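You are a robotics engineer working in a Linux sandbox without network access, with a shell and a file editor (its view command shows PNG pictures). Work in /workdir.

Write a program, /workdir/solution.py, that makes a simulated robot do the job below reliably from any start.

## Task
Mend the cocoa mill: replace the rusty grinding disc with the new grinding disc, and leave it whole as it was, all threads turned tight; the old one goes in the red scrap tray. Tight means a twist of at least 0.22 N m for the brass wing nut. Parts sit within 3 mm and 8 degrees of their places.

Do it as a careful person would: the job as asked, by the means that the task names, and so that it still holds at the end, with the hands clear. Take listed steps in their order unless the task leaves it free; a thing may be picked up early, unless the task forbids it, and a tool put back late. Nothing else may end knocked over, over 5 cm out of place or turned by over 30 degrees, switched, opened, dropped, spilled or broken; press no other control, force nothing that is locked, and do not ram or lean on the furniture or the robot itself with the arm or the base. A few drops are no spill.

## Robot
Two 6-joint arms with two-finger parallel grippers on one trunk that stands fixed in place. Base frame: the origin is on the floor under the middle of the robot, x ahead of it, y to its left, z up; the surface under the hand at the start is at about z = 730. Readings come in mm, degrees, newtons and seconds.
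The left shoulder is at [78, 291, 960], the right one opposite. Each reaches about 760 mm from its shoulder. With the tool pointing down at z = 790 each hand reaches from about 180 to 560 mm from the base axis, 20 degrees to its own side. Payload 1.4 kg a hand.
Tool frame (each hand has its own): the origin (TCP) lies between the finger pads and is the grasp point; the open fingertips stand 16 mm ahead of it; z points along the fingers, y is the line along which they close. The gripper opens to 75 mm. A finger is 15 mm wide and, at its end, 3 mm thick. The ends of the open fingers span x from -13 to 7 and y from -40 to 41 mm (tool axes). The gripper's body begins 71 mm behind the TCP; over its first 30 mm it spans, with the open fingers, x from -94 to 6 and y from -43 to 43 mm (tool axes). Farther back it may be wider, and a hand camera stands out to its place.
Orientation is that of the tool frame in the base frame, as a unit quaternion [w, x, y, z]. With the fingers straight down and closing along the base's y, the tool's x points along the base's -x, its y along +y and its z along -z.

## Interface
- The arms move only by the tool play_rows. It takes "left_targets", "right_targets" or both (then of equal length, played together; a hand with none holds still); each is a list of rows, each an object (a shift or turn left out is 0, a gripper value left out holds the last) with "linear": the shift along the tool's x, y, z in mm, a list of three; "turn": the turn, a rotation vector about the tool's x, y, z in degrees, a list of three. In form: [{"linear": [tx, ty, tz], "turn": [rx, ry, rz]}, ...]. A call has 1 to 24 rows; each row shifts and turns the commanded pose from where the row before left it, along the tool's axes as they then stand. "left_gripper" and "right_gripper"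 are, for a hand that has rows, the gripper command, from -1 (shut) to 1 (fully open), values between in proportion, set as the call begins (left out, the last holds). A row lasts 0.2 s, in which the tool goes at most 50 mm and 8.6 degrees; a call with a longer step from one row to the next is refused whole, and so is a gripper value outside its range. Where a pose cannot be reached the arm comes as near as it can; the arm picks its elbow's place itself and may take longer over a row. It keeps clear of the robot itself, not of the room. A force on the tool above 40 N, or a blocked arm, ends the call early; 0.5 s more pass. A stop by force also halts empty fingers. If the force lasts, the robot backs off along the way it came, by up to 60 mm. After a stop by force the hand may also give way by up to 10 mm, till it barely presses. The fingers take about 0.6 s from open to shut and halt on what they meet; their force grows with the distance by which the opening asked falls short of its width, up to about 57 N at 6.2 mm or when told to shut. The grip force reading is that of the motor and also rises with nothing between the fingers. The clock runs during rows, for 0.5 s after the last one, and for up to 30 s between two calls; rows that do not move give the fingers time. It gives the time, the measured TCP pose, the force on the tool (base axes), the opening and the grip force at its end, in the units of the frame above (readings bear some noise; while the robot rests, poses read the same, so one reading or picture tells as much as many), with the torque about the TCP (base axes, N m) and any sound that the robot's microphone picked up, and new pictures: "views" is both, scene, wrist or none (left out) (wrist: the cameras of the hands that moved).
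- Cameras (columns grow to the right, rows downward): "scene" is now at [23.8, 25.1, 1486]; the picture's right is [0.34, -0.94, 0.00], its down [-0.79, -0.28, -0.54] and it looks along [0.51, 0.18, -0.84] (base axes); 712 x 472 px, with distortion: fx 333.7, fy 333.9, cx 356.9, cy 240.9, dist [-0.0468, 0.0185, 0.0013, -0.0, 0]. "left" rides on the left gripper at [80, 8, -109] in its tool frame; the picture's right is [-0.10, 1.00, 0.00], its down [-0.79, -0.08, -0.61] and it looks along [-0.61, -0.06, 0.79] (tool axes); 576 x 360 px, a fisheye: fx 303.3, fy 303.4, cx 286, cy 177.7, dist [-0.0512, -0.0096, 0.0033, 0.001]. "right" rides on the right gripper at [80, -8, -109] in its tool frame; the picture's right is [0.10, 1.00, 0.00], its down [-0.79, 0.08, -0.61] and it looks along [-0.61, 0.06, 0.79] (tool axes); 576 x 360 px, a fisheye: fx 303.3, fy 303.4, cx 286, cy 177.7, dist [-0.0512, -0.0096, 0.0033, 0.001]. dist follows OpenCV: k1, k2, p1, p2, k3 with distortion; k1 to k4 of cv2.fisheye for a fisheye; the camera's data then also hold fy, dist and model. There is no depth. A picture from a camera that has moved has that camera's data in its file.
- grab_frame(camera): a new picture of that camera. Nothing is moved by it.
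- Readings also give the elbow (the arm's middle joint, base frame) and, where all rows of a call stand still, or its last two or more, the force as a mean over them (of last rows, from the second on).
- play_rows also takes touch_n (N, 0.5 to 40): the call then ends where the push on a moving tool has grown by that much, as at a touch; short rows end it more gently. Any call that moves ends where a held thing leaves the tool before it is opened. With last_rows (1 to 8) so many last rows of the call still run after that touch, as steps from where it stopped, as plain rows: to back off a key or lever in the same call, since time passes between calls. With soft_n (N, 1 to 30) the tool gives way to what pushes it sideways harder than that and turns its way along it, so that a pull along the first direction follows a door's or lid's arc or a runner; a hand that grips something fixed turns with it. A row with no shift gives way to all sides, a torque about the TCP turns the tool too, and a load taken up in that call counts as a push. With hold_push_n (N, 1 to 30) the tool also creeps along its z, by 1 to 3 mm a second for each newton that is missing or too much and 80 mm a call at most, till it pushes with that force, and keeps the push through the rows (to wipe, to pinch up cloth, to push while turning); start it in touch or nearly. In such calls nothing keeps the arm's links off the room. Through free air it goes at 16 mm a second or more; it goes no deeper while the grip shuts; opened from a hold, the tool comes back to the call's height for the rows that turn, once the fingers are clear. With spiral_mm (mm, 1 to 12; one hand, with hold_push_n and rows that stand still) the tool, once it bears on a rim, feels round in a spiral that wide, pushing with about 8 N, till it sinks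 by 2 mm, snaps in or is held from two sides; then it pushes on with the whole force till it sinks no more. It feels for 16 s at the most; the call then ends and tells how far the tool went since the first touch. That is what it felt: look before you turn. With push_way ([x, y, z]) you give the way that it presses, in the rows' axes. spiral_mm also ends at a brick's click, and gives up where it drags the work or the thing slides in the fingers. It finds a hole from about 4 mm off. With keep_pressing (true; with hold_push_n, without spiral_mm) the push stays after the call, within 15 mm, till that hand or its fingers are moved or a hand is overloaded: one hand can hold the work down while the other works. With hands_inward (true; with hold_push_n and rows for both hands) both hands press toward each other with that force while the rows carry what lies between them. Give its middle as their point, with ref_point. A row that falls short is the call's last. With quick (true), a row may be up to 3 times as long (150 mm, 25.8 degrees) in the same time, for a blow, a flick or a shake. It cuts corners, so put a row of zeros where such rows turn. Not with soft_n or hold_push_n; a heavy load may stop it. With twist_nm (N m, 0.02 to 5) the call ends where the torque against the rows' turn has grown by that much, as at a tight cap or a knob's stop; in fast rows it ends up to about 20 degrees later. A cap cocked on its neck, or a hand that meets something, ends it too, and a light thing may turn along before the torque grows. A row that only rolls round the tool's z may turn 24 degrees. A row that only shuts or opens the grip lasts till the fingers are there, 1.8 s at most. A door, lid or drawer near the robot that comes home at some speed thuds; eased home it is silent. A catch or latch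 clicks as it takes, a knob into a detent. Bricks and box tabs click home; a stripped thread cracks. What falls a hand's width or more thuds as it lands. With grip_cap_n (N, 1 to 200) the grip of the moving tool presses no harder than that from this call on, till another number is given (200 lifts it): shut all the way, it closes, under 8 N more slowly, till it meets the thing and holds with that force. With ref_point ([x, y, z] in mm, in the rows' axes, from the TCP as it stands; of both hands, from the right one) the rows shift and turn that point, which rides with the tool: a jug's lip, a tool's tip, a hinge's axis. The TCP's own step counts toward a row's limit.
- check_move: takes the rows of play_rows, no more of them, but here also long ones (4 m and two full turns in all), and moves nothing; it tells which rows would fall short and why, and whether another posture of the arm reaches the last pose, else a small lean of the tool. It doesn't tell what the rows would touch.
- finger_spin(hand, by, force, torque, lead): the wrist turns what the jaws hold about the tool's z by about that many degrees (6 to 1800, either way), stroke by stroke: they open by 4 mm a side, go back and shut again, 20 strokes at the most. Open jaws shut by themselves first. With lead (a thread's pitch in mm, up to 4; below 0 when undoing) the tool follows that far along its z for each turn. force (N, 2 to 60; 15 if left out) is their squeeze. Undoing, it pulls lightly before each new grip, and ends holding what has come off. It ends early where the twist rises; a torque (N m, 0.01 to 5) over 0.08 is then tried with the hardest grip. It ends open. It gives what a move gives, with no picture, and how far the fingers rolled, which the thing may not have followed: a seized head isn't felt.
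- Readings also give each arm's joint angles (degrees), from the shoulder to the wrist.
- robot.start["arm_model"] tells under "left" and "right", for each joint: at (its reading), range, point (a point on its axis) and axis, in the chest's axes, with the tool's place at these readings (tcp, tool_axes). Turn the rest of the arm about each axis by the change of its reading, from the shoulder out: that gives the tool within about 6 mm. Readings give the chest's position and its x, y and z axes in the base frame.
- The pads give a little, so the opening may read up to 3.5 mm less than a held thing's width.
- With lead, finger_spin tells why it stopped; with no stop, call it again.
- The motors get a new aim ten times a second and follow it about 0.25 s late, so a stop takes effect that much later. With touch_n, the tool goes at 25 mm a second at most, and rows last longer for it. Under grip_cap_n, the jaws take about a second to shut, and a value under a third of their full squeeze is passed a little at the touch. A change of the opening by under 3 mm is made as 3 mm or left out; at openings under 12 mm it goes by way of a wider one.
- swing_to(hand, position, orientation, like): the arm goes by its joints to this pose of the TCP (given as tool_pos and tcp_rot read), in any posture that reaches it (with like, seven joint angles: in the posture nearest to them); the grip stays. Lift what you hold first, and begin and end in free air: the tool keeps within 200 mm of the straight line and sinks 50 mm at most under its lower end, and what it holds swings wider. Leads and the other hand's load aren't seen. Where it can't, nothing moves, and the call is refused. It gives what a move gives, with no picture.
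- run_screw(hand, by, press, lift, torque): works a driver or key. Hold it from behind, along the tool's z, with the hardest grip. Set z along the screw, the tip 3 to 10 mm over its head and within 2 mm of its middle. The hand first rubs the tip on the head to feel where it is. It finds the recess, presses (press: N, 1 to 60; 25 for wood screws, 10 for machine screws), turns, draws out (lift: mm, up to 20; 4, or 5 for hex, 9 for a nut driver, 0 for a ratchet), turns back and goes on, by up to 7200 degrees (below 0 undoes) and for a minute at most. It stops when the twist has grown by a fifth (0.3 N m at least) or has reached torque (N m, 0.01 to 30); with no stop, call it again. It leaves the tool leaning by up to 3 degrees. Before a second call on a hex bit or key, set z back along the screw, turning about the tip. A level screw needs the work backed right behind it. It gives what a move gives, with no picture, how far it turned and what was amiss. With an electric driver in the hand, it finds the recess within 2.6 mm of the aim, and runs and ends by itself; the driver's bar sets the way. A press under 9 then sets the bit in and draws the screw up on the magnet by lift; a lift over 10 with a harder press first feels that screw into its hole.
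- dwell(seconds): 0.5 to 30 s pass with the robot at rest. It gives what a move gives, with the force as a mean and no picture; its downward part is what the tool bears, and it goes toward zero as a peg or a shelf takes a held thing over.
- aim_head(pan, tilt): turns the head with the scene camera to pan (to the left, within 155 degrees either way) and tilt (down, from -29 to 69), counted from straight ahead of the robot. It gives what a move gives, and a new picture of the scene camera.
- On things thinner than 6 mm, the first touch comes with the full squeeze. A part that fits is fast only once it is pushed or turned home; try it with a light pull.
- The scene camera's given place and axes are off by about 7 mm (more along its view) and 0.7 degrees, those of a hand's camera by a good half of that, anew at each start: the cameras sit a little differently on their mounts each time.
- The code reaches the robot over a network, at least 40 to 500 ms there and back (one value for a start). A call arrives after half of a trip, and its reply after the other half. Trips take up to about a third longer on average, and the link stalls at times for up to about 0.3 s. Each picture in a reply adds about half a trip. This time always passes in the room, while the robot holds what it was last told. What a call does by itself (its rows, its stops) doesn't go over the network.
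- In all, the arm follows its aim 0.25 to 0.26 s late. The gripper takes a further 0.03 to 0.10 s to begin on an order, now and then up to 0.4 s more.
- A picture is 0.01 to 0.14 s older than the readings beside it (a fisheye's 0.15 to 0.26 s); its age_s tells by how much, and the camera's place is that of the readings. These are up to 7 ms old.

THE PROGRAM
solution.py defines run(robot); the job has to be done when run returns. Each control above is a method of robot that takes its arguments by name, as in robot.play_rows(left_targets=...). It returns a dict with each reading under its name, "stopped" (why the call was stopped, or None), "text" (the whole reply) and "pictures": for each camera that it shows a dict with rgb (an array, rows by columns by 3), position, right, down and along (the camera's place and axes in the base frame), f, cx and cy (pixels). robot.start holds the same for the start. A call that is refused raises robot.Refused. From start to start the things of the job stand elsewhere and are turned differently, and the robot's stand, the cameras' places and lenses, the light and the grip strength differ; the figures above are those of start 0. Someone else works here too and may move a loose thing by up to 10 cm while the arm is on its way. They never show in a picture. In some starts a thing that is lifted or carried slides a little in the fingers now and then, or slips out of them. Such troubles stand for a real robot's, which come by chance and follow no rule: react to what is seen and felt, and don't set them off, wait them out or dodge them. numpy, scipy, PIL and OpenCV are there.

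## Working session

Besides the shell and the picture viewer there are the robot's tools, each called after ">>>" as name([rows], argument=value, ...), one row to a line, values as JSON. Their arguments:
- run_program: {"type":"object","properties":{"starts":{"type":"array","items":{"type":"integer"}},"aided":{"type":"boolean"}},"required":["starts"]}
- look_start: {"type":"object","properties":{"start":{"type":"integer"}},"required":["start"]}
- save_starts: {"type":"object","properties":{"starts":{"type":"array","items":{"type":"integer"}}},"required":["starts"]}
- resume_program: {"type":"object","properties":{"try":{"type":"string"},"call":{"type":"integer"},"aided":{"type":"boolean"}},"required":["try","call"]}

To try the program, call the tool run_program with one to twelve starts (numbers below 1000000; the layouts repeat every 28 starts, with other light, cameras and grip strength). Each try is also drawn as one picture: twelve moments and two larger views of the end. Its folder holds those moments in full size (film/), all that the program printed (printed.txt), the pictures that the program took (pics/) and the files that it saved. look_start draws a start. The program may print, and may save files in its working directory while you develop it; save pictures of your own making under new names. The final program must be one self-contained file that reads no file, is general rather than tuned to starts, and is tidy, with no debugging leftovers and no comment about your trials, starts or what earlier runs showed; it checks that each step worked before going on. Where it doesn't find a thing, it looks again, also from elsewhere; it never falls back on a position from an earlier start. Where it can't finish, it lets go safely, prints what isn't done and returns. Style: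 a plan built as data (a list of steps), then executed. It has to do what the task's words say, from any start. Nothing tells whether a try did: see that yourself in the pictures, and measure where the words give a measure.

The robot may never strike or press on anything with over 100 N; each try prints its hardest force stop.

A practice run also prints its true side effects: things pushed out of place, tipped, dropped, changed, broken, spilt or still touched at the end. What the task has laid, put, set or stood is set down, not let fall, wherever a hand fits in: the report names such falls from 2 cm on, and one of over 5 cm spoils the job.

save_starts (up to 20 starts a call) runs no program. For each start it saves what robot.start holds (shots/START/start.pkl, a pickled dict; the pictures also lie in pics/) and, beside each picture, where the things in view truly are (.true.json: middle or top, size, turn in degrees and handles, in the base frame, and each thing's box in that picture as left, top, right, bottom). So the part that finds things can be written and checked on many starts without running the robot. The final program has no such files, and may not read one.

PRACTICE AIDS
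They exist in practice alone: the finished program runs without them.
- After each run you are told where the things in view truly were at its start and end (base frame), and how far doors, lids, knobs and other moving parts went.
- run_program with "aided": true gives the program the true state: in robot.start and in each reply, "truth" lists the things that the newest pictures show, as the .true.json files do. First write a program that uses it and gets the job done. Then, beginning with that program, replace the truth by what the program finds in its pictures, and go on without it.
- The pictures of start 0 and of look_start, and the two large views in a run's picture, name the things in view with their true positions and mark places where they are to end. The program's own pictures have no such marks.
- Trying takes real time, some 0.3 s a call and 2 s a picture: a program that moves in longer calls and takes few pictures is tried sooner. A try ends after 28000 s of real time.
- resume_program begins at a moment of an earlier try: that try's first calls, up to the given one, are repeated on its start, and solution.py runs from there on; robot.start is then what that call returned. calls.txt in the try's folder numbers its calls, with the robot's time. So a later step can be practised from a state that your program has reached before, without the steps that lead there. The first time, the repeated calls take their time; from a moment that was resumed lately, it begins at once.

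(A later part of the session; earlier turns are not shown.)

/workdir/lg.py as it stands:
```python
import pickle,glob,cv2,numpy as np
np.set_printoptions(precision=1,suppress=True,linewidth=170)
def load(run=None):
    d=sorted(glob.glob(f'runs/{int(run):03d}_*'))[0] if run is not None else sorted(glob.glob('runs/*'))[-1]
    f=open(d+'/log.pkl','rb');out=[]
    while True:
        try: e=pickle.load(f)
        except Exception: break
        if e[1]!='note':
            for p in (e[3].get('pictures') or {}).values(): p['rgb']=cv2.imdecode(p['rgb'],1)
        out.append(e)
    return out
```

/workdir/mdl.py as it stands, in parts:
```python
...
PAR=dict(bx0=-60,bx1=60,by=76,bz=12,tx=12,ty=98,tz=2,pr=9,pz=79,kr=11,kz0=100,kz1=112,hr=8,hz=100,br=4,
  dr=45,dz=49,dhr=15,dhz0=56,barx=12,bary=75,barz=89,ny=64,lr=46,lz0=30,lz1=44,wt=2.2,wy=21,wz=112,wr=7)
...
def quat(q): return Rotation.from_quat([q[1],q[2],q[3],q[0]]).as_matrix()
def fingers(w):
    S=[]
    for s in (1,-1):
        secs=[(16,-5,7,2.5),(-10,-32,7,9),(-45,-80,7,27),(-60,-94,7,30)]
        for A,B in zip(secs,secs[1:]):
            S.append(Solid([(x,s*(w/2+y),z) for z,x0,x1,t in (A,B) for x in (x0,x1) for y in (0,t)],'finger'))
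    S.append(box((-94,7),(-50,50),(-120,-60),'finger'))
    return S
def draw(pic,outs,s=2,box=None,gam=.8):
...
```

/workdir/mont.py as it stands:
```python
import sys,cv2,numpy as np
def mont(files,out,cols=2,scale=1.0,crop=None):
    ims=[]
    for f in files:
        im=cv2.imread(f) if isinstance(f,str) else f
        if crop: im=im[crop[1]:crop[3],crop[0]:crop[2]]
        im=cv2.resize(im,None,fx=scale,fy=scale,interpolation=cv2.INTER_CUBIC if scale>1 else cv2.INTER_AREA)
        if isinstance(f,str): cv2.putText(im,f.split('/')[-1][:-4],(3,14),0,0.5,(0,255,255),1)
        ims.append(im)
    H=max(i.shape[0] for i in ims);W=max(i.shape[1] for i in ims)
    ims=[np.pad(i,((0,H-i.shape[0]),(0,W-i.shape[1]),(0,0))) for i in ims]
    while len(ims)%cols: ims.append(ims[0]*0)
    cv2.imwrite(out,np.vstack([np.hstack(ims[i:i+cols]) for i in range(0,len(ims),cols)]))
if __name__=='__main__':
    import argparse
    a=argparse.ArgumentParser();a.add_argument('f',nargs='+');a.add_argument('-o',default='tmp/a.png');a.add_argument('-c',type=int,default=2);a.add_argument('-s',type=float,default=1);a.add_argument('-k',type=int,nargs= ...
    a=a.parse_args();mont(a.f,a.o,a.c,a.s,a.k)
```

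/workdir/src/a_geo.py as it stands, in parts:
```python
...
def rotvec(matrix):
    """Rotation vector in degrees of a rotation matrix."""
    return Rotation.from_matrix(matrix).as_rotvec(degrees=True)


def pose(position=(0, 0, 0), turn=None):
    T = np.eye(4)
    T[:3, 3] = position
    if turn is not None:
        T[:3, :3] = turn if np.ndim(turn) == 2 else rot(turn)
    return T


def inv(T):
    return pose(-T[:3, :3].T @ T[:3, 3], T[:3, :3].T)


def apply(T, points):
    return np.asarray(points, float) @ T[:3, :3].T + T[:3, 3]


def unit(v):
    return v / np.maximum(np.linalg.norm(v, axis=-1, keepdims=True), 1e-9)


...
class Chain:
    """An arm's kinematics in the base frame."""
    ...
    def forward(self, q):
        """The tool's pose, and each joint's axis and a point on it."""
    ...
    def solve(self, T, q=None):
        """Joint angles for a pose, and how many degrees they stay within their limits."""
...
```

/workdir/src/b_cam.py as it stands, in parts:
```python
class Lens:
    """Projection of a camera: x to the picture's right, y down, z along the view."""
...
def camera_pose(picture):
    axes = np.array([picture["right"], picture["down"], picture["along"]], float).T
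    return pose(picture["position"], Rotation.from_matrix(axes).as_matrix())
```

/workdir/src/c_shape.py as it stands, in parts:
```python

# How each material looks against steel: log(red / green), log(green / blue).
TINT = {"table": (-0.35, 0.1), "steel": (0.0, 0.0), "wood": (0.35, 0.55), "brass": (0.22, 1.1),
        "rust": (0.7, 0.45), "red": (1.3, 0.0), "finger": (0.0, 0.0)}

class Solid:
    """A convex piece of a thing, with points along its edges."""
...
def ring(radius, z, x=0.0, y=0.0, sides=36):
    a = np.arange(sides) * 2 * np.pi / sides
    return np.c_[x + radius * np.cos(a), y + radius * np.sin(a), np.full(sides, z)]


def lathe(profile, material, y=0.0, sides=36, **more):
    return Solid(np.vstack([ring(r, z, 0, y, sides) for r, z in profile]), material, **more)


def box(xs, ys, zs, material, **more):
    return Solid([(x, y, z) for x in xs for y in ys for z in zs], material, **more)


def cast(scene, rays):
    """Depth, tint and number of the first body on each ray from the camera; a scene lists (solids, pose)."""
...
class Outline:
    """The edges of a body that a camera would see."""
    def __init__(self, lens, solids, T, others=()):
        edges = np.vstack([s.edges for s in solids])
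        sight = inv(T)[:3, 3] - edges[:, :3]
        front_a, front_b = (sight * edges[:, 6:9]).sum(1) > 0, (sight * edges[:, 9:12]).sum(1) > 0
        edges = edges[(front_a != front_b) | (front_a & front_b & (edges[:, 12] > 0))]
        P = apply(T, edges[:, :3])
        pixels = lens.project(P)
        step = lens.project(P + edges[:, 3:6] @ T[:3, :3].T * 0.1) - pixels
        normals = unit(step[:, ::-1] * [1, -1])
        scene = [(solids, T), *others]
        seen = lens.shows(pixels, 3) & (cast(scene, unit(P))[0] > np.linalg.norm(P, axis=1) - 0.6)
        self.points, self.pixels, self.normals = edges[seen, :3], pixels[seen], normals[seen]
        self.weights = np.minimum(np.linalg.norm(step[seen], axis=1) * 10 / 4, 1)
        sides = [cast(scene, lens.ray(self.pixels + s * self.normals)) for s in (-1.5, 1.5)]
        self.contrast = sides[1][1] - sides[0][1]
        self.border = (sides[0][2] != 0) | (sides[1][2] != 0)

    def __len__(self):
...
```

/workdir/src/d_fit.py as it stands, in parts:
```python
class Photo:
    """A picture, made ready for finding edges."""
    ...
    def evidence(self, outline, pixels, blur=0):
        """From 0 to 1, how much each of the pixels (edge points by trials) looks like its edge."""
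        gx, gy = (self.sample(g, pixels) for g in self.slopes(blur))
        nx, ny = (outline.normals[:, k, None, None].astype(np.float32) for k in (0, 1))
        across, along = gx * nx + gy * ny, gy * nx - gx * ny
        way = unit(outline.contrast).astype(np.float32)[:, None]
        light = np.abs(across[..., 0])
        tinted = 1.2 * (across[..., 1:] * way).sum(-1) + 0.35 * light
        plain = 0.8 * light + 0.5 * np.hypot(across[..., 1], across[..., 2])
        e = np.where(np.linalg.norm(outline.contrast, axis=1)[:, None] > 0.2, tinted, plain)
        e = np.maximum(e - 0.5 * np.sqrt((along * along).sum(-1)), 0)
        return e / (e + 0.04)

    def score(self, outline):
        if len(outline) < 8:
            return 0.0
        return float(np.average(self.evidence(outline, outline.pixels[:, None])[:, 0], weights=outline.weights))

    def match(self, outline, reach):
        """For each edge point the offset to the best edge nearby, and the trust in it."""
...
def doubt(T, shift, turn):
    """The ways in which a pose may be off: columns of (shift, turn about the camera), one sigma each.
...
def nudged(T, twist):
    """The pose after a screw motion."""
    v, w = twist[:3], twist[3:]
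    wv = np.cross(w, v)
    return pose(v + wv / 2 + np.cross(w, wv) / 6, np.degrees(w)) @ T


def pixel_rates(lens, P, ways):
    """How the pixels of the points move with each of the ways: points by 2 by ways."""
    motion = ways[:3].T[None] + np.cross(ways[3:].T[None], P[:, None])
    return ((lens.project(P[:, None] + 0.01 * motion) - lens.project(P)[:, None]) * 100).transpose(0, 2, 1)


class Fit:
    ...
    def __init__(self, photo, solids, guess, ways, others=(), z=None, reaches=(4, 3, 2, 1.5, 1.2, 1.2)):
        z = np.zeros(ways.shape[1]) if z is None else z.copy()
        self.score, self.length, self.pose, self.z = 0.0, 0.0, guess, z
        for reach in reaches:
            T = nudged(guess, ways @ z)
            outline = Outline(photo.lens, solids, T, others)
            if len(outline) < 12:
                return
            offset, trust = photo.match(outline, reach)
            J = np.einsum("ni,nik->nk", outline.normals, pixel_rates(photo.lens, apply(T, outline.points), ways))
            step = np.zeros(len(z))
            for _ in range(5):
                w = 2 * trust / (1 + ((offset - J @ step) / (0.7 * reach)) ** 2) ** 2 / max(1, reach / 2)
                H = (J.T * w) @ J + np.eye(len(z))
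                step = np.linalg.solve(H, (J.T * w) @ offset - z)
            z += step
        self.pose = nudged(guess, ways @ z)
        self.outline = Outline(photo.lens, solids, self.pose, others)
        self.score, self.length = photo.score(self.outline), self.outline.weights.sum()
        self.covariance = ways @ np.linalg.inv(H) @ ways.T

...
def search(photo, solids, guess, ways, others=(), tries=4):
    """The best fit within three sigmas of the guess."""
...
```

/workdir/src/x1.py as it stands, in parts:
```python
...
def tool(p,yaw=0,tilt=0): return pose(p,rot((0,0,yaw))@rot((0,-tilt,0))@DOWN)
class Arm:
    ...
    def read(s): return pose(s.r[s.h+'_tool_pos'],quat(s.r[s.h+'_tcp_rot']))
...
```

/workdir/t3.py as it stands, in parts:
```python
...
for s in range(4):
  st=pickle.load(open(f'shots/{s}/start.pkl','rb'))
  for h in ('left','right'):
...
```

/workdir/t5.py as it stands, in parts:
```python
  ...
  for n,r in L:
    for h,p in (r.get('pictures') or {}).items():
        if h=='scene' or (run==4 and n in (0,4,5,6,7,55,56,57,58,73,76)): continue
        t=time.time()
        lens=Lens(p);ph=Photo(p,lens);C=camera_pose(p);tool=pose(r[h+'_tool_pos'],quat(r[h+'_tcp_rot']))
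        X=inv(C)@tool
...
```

View /workdir/tmp/a.png

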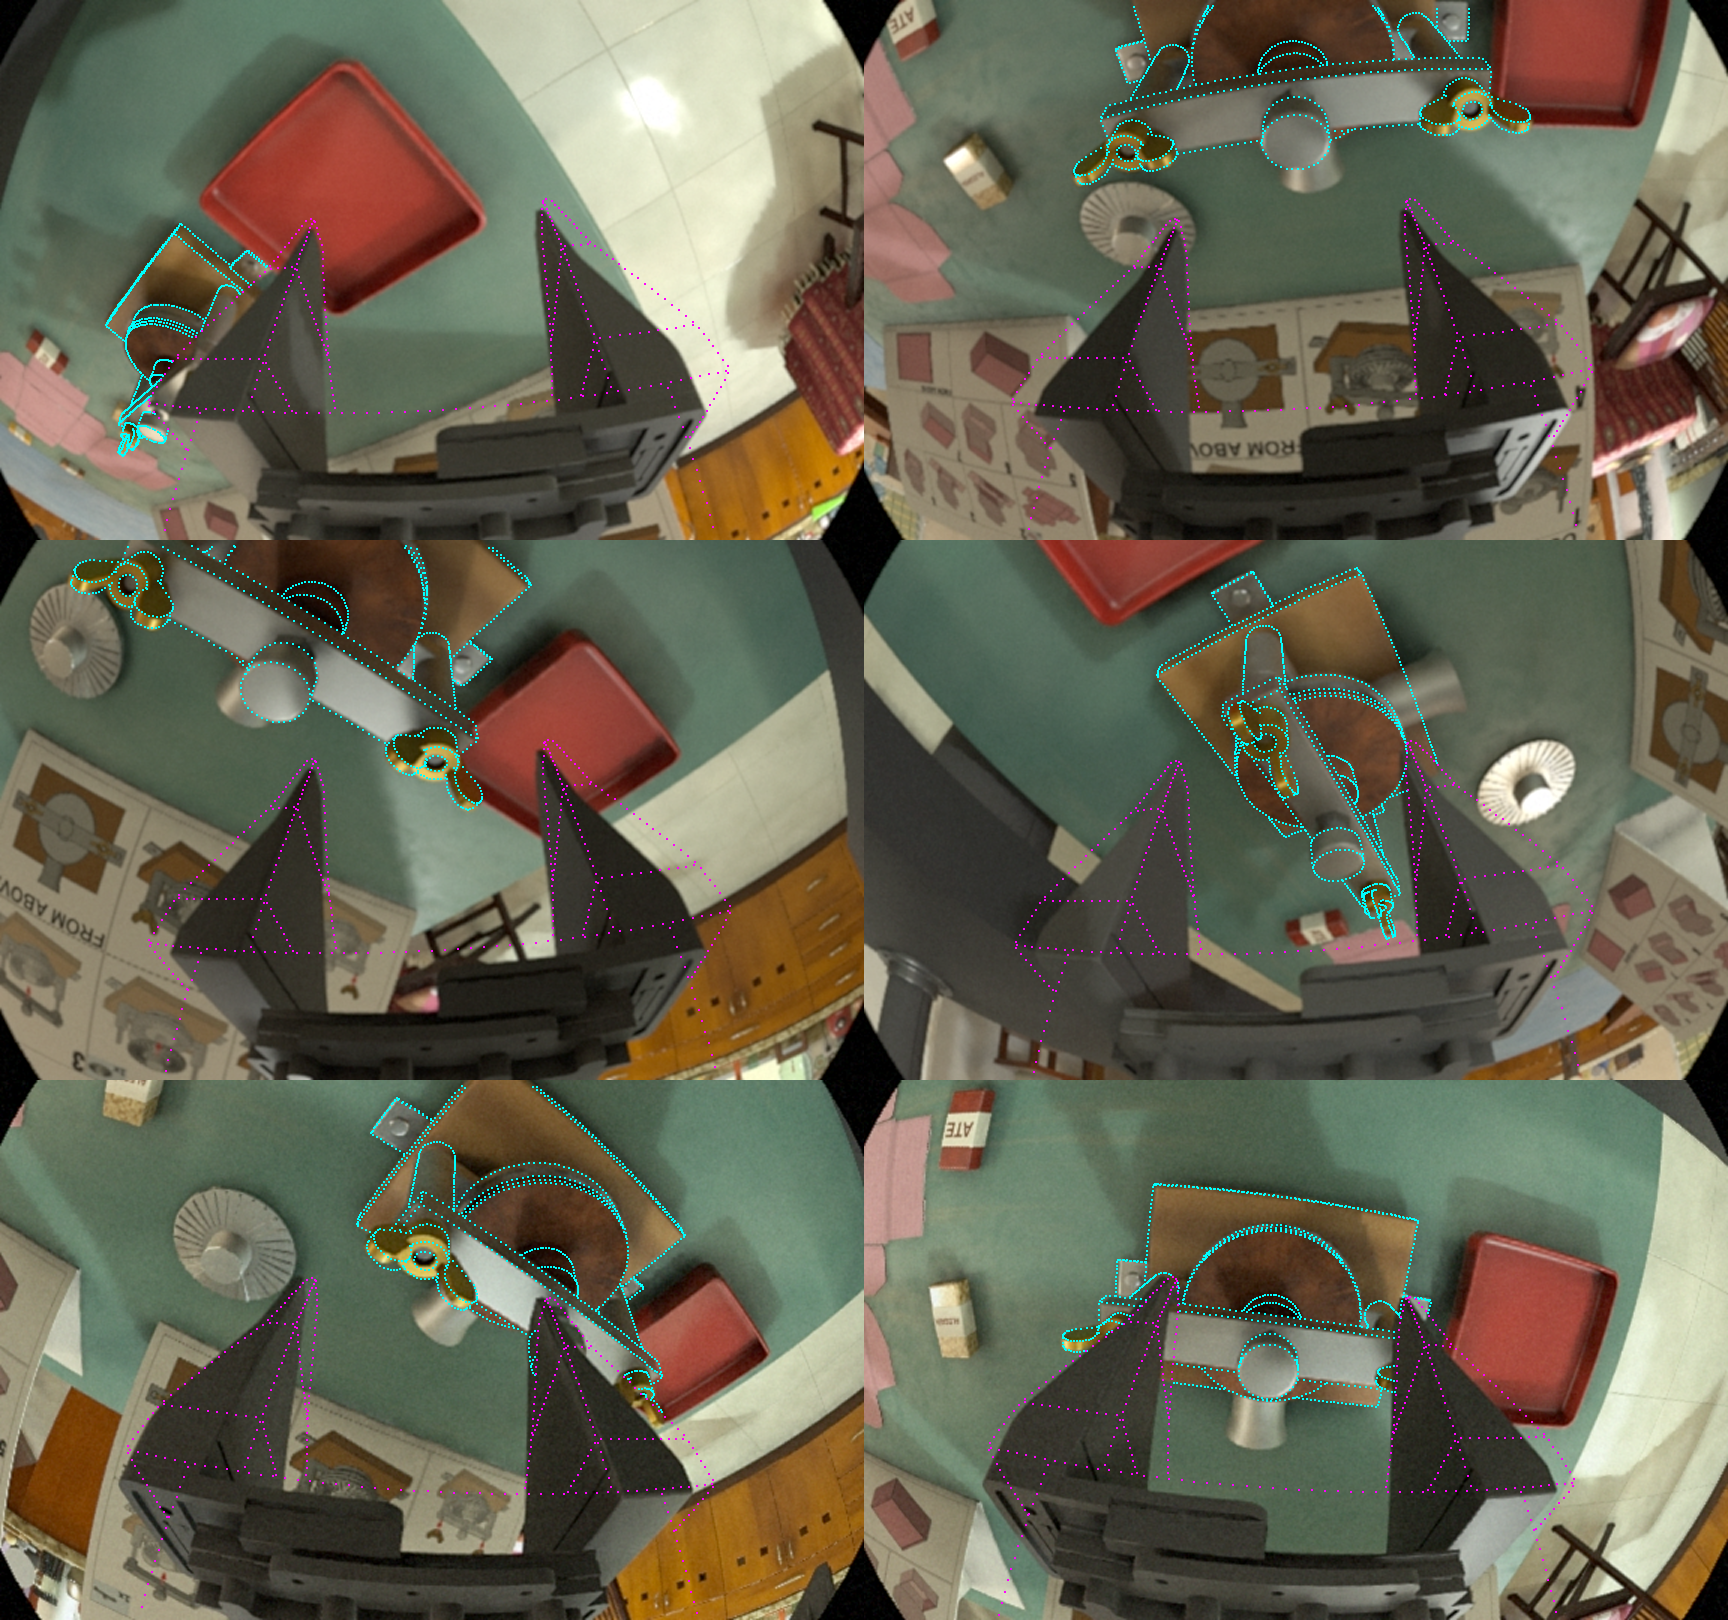

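```bash
cd /workdir; python3 - <<'E'
import re
s=open('src/c_shape.py').read()
s=s.replace('''# How each material looks against steel: log(red / green), log(green / blue).
TINT = {"table": (-0.35, 0.1), "steel": (0.0, 0.0), "wood": (0.35, 0.55), "brass": (0.22, 1.1),
        "rust": (0.7, 0.45), "red": (1.3, 0.0), "finger": (0.0, 0.0)}''','''# How each material looks against steel: lightness where it is sure, log(red / green), log(green / blue).
TINT = {"table": (0, -0.35, 0.1), "steel": (0, 0.0, 0.0), "wood": (0, 0.35, 0.55), "brass": (0, 0.22, 1.1),
        "rust": (0, 0.7, 0.45), "red": (0, 1.3, 0.0), "finger": (-1.5, 0.0, 0.0)}''')
s=s.replace('''        self.points, self.pixels, self.normals = edges[seen, :3], pixels[seen], normals[seen]
        self.weights = np.minimum(np.linalg.norm(step[seen], axis=1) * 10 / 4, 1)
        sides = [cast(scene, lens.ray(self.pixels + s * self.normals)) for s in (-1.5, 1.5)]
        self.contrast = sides[1][1] - sides[0][1]
        self.border = (sides[0][2] != 0) | (sides[1][2] != 0)
''','''        seen = np.flatnonzero(seen)
        before, behind = (cast(scene, lens.ray(pixels[seen] + s * normals[seen]))[1] for s in (-1.5, 1.5))
        dark = np.array([before[:, 0], behind[:, 0]]) < 0
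        clear = dark.sum(0) == (solids[0].tint[0] < 0)
        seen, self.contrast = seen[clear], (behind - before)[clear]
        self.points, self.pixels, self.normals = edges[seen, :3], pixels[seen], normals[seen]
        self.weights = np.minimum(np.linalg.norm(step[seen], axis=1) * 10 / 4, 1)
''')
open('src/c_shape.py','w').write(s)
s=open('src/d_fit.py').read()
s=s.replace("(across[..., 1:] * way)","(across * way)")
open('src/d_fit.py','w').write(s)
E
cat > ba.py <<'E'
from mdl import *
from scipy.spatial import cKDTree
def pts(S): return np.vstack([s.edges[:,:6] for s in S])
def deriv(build,par,keys,*a):
    S=build(par,*a);P=pts(S);out=np.zeros((len(P),3,len(keys)))
    for k,key in enumerate(keys):
        S2=build({**par,key:par[key]+0.02},*a);d=[]
        for s,s2 in zip(S,S2):
            if not len(s.edges): continue
            t=unit(s.edges[:,3:6]);t2=unit(s2.edges[:,3:6])
            f=lambda e,t:np.c_[e[:,:3],8*(t[:,:,None]*t[:,None]).reshape(-1,9)]
            j=cKDTree(f(s2.edges,t2)).query(f(s.edges,t))[1]
            v=s2.edges[j,:3]-s.edges[:,:3];v-=t2[j]*((v*t2[j]).sum(1))[:,None]
            v[np.linalg.norm(v,axis=1)>0.1]=0
            d.append(v/0.02)
        out[:,:,k]=np.vstack(d)
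    return S,cKDTree(P[:,:3]),out
def adjust(build,par,sig,views,iters=(3,2,2,1.5,1.2,1.2)):
    """views: dicts with ph, T, ways, others, args, group"""
    keys=list(sig);p0=dict(par);par=dict(par);K=len(keys)
    groups=sorted({v['group'] for v in views},key=str);Z={g:np.zeros(6) for g in groups}
    for reach in iters:
        cache={};blocks=[]
        for v in views:
            a=v.get('args',())
            if a not in cache: cache[a]=deriv(build,par,keys,*a)
            S,tree,dP=cache[a];ph=v['ph'];T=v['now']=nudged(v['T'],v['ways']@Z[v['group']])
            o=v['o']=Outline(ph.lens,S,T,v.get('others',()));off,tr=ph.match(o,reach);P=apply(T,o.points)
            J=np.einsum('ni,nik->nk',o.normals,pixel_rates(ph.lens,P,np.c_[v['ways'],np.eye(6)[:,:3]]))
            Jp=np.einsum('ni,ij,njk->nk',J[:,6:],T[:3,:3],dP[tree.query(o.points)[1]])
            w=2*tr/(1+(off/(.8*reach))**2)**2
            blocks.append((groups.index(v['group']),np.c_[Jp,J[:,:6]],off,w));v['score']=ph.score(o)
        N=K+6*len(groups);H=np.eye(N);b=np.zeros(N)
        H[:K,:K]=np.diag([1/sig[k]**2 for k in keys]);b[:K]=[(p0[k]-par[k])/sig[k]**2 for k in keys];b[K:]=-np.concatenate([Z[g] for g in groups])
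        for g,J,off,w in blocks:
            i=np.r_[:K,K+6*g:K+6*g+6];H[np.ix_(i,i)]+=(J.T*w)@J;b[i]+=(J.T*w)@off
        x=np.linalg.solve(H,b)
        for k,d in zip(keys,x): par[k]+=d
        for i,g in enumerate(groups): Z[g]+=x[K+6*i:K+6*i+6]
        print(reach,'score %.3f rms %.2f'%(np.mean([v['score'] for v in views]),np.sqrt(sum((w*o*o).sum() for _,_,o,w in blocks)/sum(w.sum() for *_,w in blocks))))
    print({k:round(float(par[k]),1) for k in keys})
    return par,Z
E
cat > t6.py <<'E'
from ba import *
FP=dict(z0=16,z1=-6,z2=-40,z3=-56,f0=6.5,f1=7,f2=7,f3=7,b0=-6,b1=-27,b2=-62,b3=-90,t0=2.2,t1=6.5,t2=21,t3=24,i0=0,i1=0,i2=0,i3=0)
def fing(p,w):
    S=[]
    for s in (1,-1):
        sec=[[(p[f'f{k}'],s*(w/2+p[f'i{k}']),p[f'z{k}']),(p[f'b{k}'],s*(w/2+p[f'i{k}']),p[f'z{k}']),(p[f'f{k}'],s*(w/2+p[f't{k}']),p[f'z{k}']),(p[f'b{k}'],s*(w/2+min(p[f't{k}'],8)),p[f'z{k}'])] for k in range(4)]
        for k in range(3): S.append(Solid(sec[k]+sec[k+1],'finger',traced=k<2))
    S.append(box((-94,7),(-50,50),(-120,-58),'finger',traced=False))
    return S
NOM={'left':pose((80,8.2,-109.4),Rotation.from_matrix(np.array([[-.098,.995,0],[-.787,-.077,-.612],[-.609,-.06,.791]]).T).as_matrix())}
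Xs={'left':[],'right':[]};items=[]
for s in range(28):
    st=pickle.load(open(f'shots/{s}/start.pkl','rb'))
    for h in Xs:
        p=st['pictures'][h];Xs[h].append(inv(pose(st[h+'_tool_pos'],quat(st[h+'_tcp_rot'])))@camera_pose(p));items.append((p,75.,h,(s,h)))
print({(p['f'],p['cx'],p['rgb'].shape) for p,*_ in items})
for h in Xs:
    X=np.array(Xs[h]);NOM[h]=pose(X[:,:3,3].mean(0),Rotation.from_matrix(X[:,:3,:3]).mean().as_matrix());print(h,NOM[h][:3,3],X[:,:3,3].std(0),rotvec(NOM[h][:3,:3]).round(2).tolist())
for e in load(4):
    for h,p in (e[3].get('pictures') or {}).items():
        if e[0] in (4,5,6,10,11,55,56,57,61,62): items.append((p,e[3][h+'_width'],h,(1,h)))
views=[];lens=Lens(items[0][0])
for p,w,h,g in items:
    X=inv(NOM[h]);ph=Photo(p,lens);ways=doubt(np.eye(4),(2.5,2.5,3.5),.3)
    f=search(ph,fing(FP,w),X,ways,tries=2)
    views.append(dict(ph=ph,T=X,ways=ways,args=(w,),group=g,p=p,z=f.z))
import ba
src=open('ba.py').read().replace("Z={g:np.zeros(6) for g in groups}","Z={v['group']:v.get('z',np.zeros(6)).copy() for v in views[::-1]}");open('ba.py','w').write(src);exec(src)
sig={k:(.3 if k[0]=='f' or k in('z0','i0') else 4) for k in FP if k[1]!='3'}
par,Z=adjust(fing,FP,sig,views,(3,3,2,2,2,1.5,1.2,1.2))
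for h in Xs:
    z=np.array([Z[s,h] for s in range(28)])*[2.5,2.5,3.5,.3,.3,.3];print(h,z.mean(0),z.std(0))
print(np.sort([v['score'] for v in views])[:8]*100)
mont([draw(views[i]['p'],[views[i]['o']],2,(80,110,480,300)) for i in (0,5,-3,-4)],'tmp/a.png')
E
python3 t6.py
cat > t7.py <<'E'
from ba import *
views=[]
for i,(p,w,X,T) in enumerate(pickle.load(open('tmp/data.pkl','rb'))):
    views.append(dict(ph=Photo(p,Lens(p)),T=T,ways=doubt(T,5,3),others=[(fingers(w),X)],group=i,p=p))
sig={k:3 for k in PAR}
for k in 'barx bary barz ny kz1 dr'.split(): sig[k]=.1 if k in('ny','barz') else .5
par,Z=adjust(model,PAR,sig,views)
E
python3 t7.py
```

```text
{(303.3, 286.0, (360, 576, 3))}
left [  80.1    8.  -109.5] [0.3 0.3 0.2] [-28.45, -31.39, 91.77]
right [  80.    -7.5 -109.1] [0.8 0.9 0.2] [-30.6, -27.72, 81.1]
3 score 0.681 rms 0.91
3 score 0.798 rms 0.55
2 score 0.805 rms 0.34
2 score 0.803 rms 0.32
2 score 0.801 rms 0.32
1.5 score 0.800 rms 0.28
1.2 score 0.798 rms 0.26
1.2 score 0.797 rms 0.26
{'z0': 15.4, 'z1': -8.7, 'z2': -40.3, 'f0': 6.7, 'f1': 5.9, 'f2': 7.1, 'b0': -5.3, 'b1': -23.5, 'b2': -61.1, 't0': 2.8, 't1': 7.5, 't2': 19.1, 'i0': 0.1, 'i1': 0.0, 'i2': 4.4}
left [-0.   1.2 -0.1  0.   0.1  0. ] [2.5 2.4 4.3 0.1 0.2 0.1]
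right [ 0.1  1.3 -0.1 -0.  -0.  -0. ] [2.6 2.5 4.9 0.2 0.1 0.2]
[32.9 40.  68.1 69.5 72.5 73.3 75.1 75.5]
3 score 0.634 rms 0.92
2 score 0.672 rms 0.54
2 score 0.678 rms 0.50
1.5 score 0.680 rms 0.42
1.2 score 0.681 rms 0.37
1.2 score 0.680 rms 0.37
{'bx0': -59.4, 'bx1': 60.0, 'by': 75.1, 'bz': 13.8, 'tx': 11.7, 'ty': 97.9, 'tz': 1.6, 'pr': 9.5, 'pz': 77.2, 'kr': 11.4, 'kz0': 101.3, 'kz1': 111.6, 'hr': 9.0, 'hz': 100.0, 'br': 4.2, 'dr': 45.3, 'dz': 51.3, 'dhr': 15.0, 'dhz0': 51.7, 'barx': 11.0, 'bary': 75.2, 'barz': 89.0, 'ny': 64.1, 'lr': 45.2, 'lz0': 28.6, 'lz1': 44.6, 'wt': 2.1, 'wy': 21.6, 'wz': 112.1, 'wr': 6.1}
```

View /workdir/tmp/a.png

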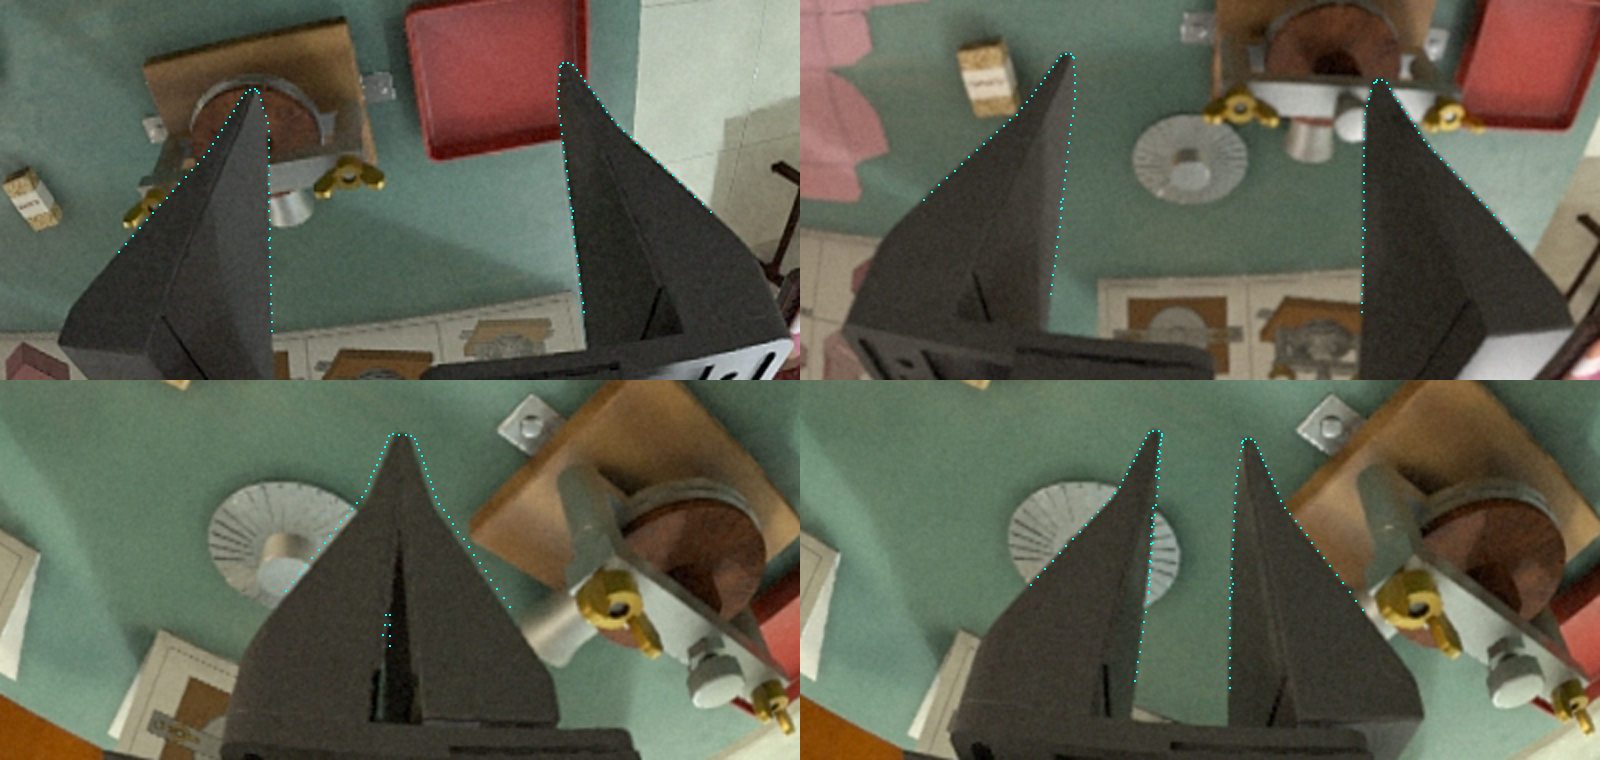

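```bash
cd /workdir; cat > src/e_models.py <<'E'


# The parts, each in its own frame (mm, z up); the mill's frame lies on the table under its spindle.
STUD_Y, BAR_FOOT, BAR_TOP, DISC_FOOT = 64.0, 77.0, 89.0, 46.0
NUT_HUB_TOP, KNOB_TOP, DISC_HUB_TOP = 11.0, 35.0, 24.0


def wing(side):
    a = np.arange(16) * np.pi / 8
    edge = [(7, 3), (7, NUT_HUB_TOP), *zip(15.2 + 6.1 * np.cos(a), 17 + 6.1 * np.sin(a))]
    return Solid([(x, side * y, z) for x in (-2.1, 2.1) for y, z in edge], "brass")


def disc_of(material):
    return [lathe([(45, 0), (45, 5.5)], material, sides=72), lathe([(15, 5.5), (15, DISC_HUB_TOP)], material)]


NUT = [lathe([(9, 0), (9, NUT_HUB_TOP)], "brass", bores=[ring(4.2, NUT_HUB_TOP, sides=16)]), wing(1), wing(-1)]
BRIDGE = [box((-11, 11), (-75, 75), (0, 12), "steel"),
          lathe([(11.4, 24.3), (11.4, KNOB_TOP)], "steel"),
          lathe([(7, 12), (7, 24.3)], "steel", sides=12, traced=False)]
MILL = [box((-60, 60), (-75, 75), (0, 14), "wood"),
        lathe([(45, 29), (45, 45)], "steel", sides=72),
        box((55, 92), (-17, 17), (20, 58), "steel", traced=False)]
for _side in (1, -1):
    MILL += [box((-12, 12), (_side * 75, _side * 98), (0, 1.6), "steel"),
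             lathe([(9.5, 14), (9.5, BAR_FOOT)], "steel", y=_side * STUD_Y)]


def fingers(width):
    """The gripper in the tool's frame."""
    sections = [(14.6, 5.7, -6.3, 0.1, 2.8), (-9.5, 4.9, -24.5, 0.0, 7.5),
                (-41.0, 6.1, -62.1, 4.4, 19.1), (-57.0, 6.1, -90.0, 4.4, 25.0)]
    solids = []
    for side in (1, -1):
        cuts = [[(x, side * (width / 2 + y), z)
                 for x, y in ((front, inner), (back, inner), (front, outer), (back, min(outer, 8)))]
                for z, front, back, inner, outer in sections]
        solids += [Solid(cuts[k] + cuts[k + 1], "finger", traced=k < 2) for k in range(3)]
    return solids + [box((-94, 7), (-60, 60), (-120, -57), "finger", traced=False)]


def placed(solids, T):
    """Copies of the solids, moved by T."""
    out = [copy.copy(solid) for solid in solids]
    for s in out:
        normals = s.planes[:, :3] @ T[:3, :3].T
        s.planes = np.c_[normals, s.planes[:, 3] - normals @ T[:3, 3]]
        s.middle = apply(T, s.middle)
        turned = s.edges[:, 3:12].reshape(-1, 3) @ T[:3, :3].T
        s.edges = np.c_[apply(T, s.edges[:, :3]), turned.reshape(-1, 9), s.edges[:, 12]]
    return out
E
sed -i '1s/^/import copy\n\n/' src/a_geo.py
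cat > mdl.py <<'E'
for f in 'a_geo b_cam c_shape d_fit e_models'.split(): exec(open(f'src/{f}.py').read())
from lg import *
from mont import mont
import time,pickle
def quat(q): return Rotation.from_quat([q[1],q[2],q[3],q[0]]).as_matrix()
NOM={'left':pose((80,8,-109.5),(-28.45,-31.39,91.77)),'right':pose((80,-7.5,-109.1),(-30.6,-27.72,81.1))}
WHOLE=MILL+placed(BRIDGE,pose((0,0,77)))+placed(NUT,pose((0,64,89)))+placed(NUT,pose((0,-64,89)))+placed(disc_of('rust'),pose((0,0,46)))
def draw(pic,outs,s=2,box=None,gam=.8):
    im=np.clip((pic['rgb'][...,::-1]/255.)**gam*255,0,255).astype(np.uint8)
    box=box or (0,0,im.shape[1],im.shape[0])
    im=cv2.resize(im[box[1]:box[3],box[0]:box[2]],None,fx=s,fy=s,interpolation=cv2.INTER_CUBIC)
    for o,c in zip(outs,[(255,255,0),(255,0,255),(0,255,255),(0,255,0),(0,0,255)]*3):
        for u in (o.pixels if hasattr(o,'pixels') else o):
            x,y=np.round((u-box[:2]+.5)*s-.5).astype(int)
            if 0<=x<im.shape[1]-1 and 0<=y<im.shape[0]-1: im[y:y+2,x:x+2]=c
    return im
E
cat > t8.py <<'E'
from mdl import *
L=load(4);st=L[0][3];M=(340,-39,730)
for h in ('left','right'):
    ch=Chain(st,h);p=st['pictures'][h];lens=Lens(p)
    f=search(Photo(p,lens),fingers(75),inv(NOM[h]),doubt(np.eye(4),(2.5,2.5,4.5),.25));X=f.pose;print(h,f.score,(inv(X)-NOM[h])[:3,3])
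    for n,name,kw,r in L[1:]:
        p=(r.get('pictures') or {}).get(h)
        if p is None or n in (4,5,6,55,56,57,73,76): continue
        ph=Photo(p,lens);tool=pose(r[h+'_tool_pos'],quat(r[h+'_tcp_rot']))
        X2=Fit(ph,fingers(75),X,doubt(np.eye(4),(2.5,2.5,4.5),.05)).pose
        f=search(ph,WHOLE,X@inv(tool)@pose(M),doubt(X@pose((-20,0,-60)),5,2),[(fingers(r[h+'_width']),X)])
        true=pose(M)@inv(f.pose)@X;q=np.array(r[h+'_joint angles'])[ch.USED]
        dq=ch.solve(true,q)[0]-ch.solve(tool,q)[0]
        print(n,'%.2f'%f.score,'X',(inv(X2)-inv(X))[:3,3],true[:3,3]-tool[:3,3],'q',q.round(0),'dq',dq,'F',r[h+'_contact_force'])
E
python3 t8.py
```

```text
left 0.8425989408545587 [ 3.9  1.4 -3.1]
3 0.62 X [ 0.  -0.  -0.3] [0.9 1.4 4.8] q [ 21.  19. 112.  48.  90.  -8.] dq [ 0.8 -1.6  0.8 -0.5  1.6 -1.5] F [-0.6, 0.6, 1.7]
7 0.62 X [ 0.  -0.  -0.3] [0.8 0.5 3.9] q [ 21.  19. 112.  48.  90.  -8.] dq [ 1.1 -1.8  1.2 -1.   1.7 -1.4] F [-1.9, 1.2, 1.6]
9 0.69 X [ 0.1 -0.  -0.2] [-0.5 -5.3 -1.4] q [47. 43. 60. 70. 97. 46.] dq [ 1.3 -0.5  1.  -2.   2.  -1.3] F [-6.2, 6.0, -2.3]
10 0.66 X [ 0.1 -0.  -0.3] [-0.6 -3.3 -1.1] q [47. 44. 67. 61. 97. 46.] dq [ 1.1 -0.5  1.1 -1.7  1.9 -1.3] F [0.7, -0.2, 0.9]
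11 0.67 X [-0.   0.   0.1] [-0.5 -5.2  0.9] q [44. 32. 91. 48. 92. 15.] dq [ 1.5 -0.7  0.9 -1.7  2.1 -0.6] F [4.5, -4.6, -1.2]
12 0.67 X [-0. -0.  0.] [-3.4 -5.6 -0.8] q [43. 32. 91. 58. 99. 92.] dq [ 1.5 -0.6  1.  -1.8  1.4 -1.4] F [2.7, -3.4, -1.2]
13 0.64 X [-0.  -0.  -0.5] [ 2.2 -4.5  0.6] q [ 46.  32.  91.  53.  82. -62.] dq [ 1.2 -1.1  1.8 -2.9  2.2 -0.8] F [3.7, -3.5, -0.4]
14 0.68 X [ 0.   0.  -0.2] [ 1.1 -5.1 -2.6] q [54. 55. 47. 68. 94. 24.] dq [ 1.  -0.1  0.8 -2.   1.9 -1.7] F [-4.7, 9.2, -1.5]
15 0.70 X [-0.1  0.  -0.2] [ 0.9 -9.  -2.7] q [ 50.  56.  50.  83.  93. -19.] dq [ 1.5 -0.8  1.7 -3.1  1.8 -0.7] F [2.2, -4.3, 1.4]
right 0.8781661372191972 [-3.   3.  -0.3]
54 0.67 X [ 0. -0.  0.] [ 1.4 -0.6  3.4] q [ 22.  19. 112.  49.  89.  -8.] dq [ 0.8 -0.1 -0.7  0.9  1.7 -0.5] F [-2.5, -1.0, 0.6]
58 0.68 X [ 0. -0.  0.] [ 0.5 -0.5  3.1] q [ 22.  19. 112.  49.  90.  -8.] dq [ 1.  -0.5 -0.1  0.3  1.9 -0. ] F [-1.9, -0.7, -0.1]
60 0.69 X [ 0.1 -0.  -0.2] [ 0.   1.7 -0.1] q [40. 29. 83. 61. 96. 39.] dq [ 0.8 -0.4  0.5 -0.9  1.3 -0.6] F [-4.8, -5.1, -1.0]
61 0.67 X [ 0.1 -0.  -0.1] [-1.2  1.3  0.2] q [40. 31. 89. 52. 96. 39.] dq [ 0.8 -0.3  0.4 -0.5  1.2 -0.5] F [1.0, -0.1, 1.2]
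62 0.69 X [ 0.1 -0.  -0.1] [-0.1  2.   0.3] q [ 35.  22. 106.  44.  91.   6.] dq [ 1.2 -0.3  0.4 -0.7  1.9  0.4] F [2.5, 3.2, -0.3]
63 0.70 X [-0.   0.   0.1] [-0.9  2.7  0. ] q [ 33.  21. 106.  51.  99.  82.] dq [ 1.1 -0.5  0.6 -1.1  1.2 -0.8] F [3.5, 2.9, -0.6]
64 0.65 X [-0.  0.  0.] [2.3 0.8 1.4] q [ 37.  21. 106.  50.  81. -71.] dq [ 1.  -0.3  0.3 -0.8  2.3  0.3] F [2.7, 0.9, -1.4]
65 0.69 X [ 0.  -0.   0.2] [ 1.1  1.8 -0.2] q [48. 38. 79. 53. 92. 18.] dq [ 0.6 -0.2  0.4 -1.   1.2 -1. ] F [-4.2, -6.7, -0.6]
66 0.70 X [-0.   0.   0.1] [ 1.2  2.3 -3.9] q [37. 45. 72. 78. 79. 35.] dq [ 0.9 -0.6  1.  -2.   1.6 -0.4] F [-5.6, -4.5, -1.1]
67 0.71 X [-0.1 -0.   0.1] [ 1.4  2.6 -1. ] q [ 43.  41.  79.  70.  94. -25.] dq [ 0.8  0.   0.1 -0.8  1.5  0.2] F [4.7, 4.0, -0.8]
```

```bash
cd /workdir; cat > t9.py <<'E'
from mdl import *
np.set_printoptions(precision=2)
L=load(4);st=L[0][3]
for h in ('left','right'):
    ch=Chain(st,h);aim=pose(st[h+'_tool_pos'],quat(st[h+'_tcp_rot']));A=[];B=[]
    for n,name,kw,r in L[1:]:
        if h+'_targets' not in kw: continue
        for row in kw[h+'_targets']: aim=aim@pose(row.get('linear',(0,0,0)),row.get('turn',(0,0,0)))
        tool=pose(r[h+'_tool_pos'],quat(r[h+'_tcp_rot']));q=ch.solve(tool,np.array(r[h+'_joint angles'])[ch.USED])[0]
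        lag=ch.solve(aim,q)[0]-q;T,P,Ax=ch.forward(q)
        F=np.array(r.get(h+'_mean force',r[h+'_contact_force']))
        tau=-(np.cross(Ax,T[:3,3]-P)@F/1000+Ax@r[h+'_wrist_torque'])
        A.append(lag);B.append(tau)
    A=np.array(A);B=np.array(B)
    for j in range(6):
        k=np.polyfit(A[:,j],B[:,j],1);print(h,j,'Nm/deg, bias',k,'resid deg %.2f'%(np.std(B[:,j]-np.polyval(k,A[:,j]))/abs(k[0])),'lag range',A[:,j].min().round(2),A[:,j].max().round(2))
E
python3 t9.py
```

```text
left 0 Nm/deg, bias [0.4  0.01] resid deg 0.54 lag range -0.59 0.44
left 1 Nm/deg, bias [-0.28 -0.29] resid deg 1.68 lag range -1.75 1.33
left 2 Nm/deg, bias [1.33 0.34] resid deg 0.59 lag range -1.17 1.78
left 3 Nm/deg, bias [-0.78  0.33] resid deg 1.09 lag range -1.05 0.86
left 4 Nm/deg, bias [ 0.02 -0.  ] resid deg 5.30 lag range -0.47 0.71
left 5 Nm/deg, bias [ 0.07 -0.01] resid deg 1.19 lag range -1.03 0.86
right 0 Nm/deg, bias [ 0.32 -0.04] resid deg 0.45 lag range -0.55 0.39
right 1 Nm/deg, bias [-0.25 -0.11] resid deg 1.51 lag range -1.41 1.01
right 2 Nm/deg, bias [ 1.53 -0.24] resid deg 0.64 lag range -1.33 1.07
right 3 Nm/deg, bias [ 0.23 -0.12] resid deg 4.09 lag range -0.77 0.8
right 4 Nm/deg, bias [0.07 0.01] resid deg 1.13 lag range -1.12 0.84
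right 5 Nm/deg, bias [0.06 0.02] resid deg 1.72 lag range -0.97 0.9
```

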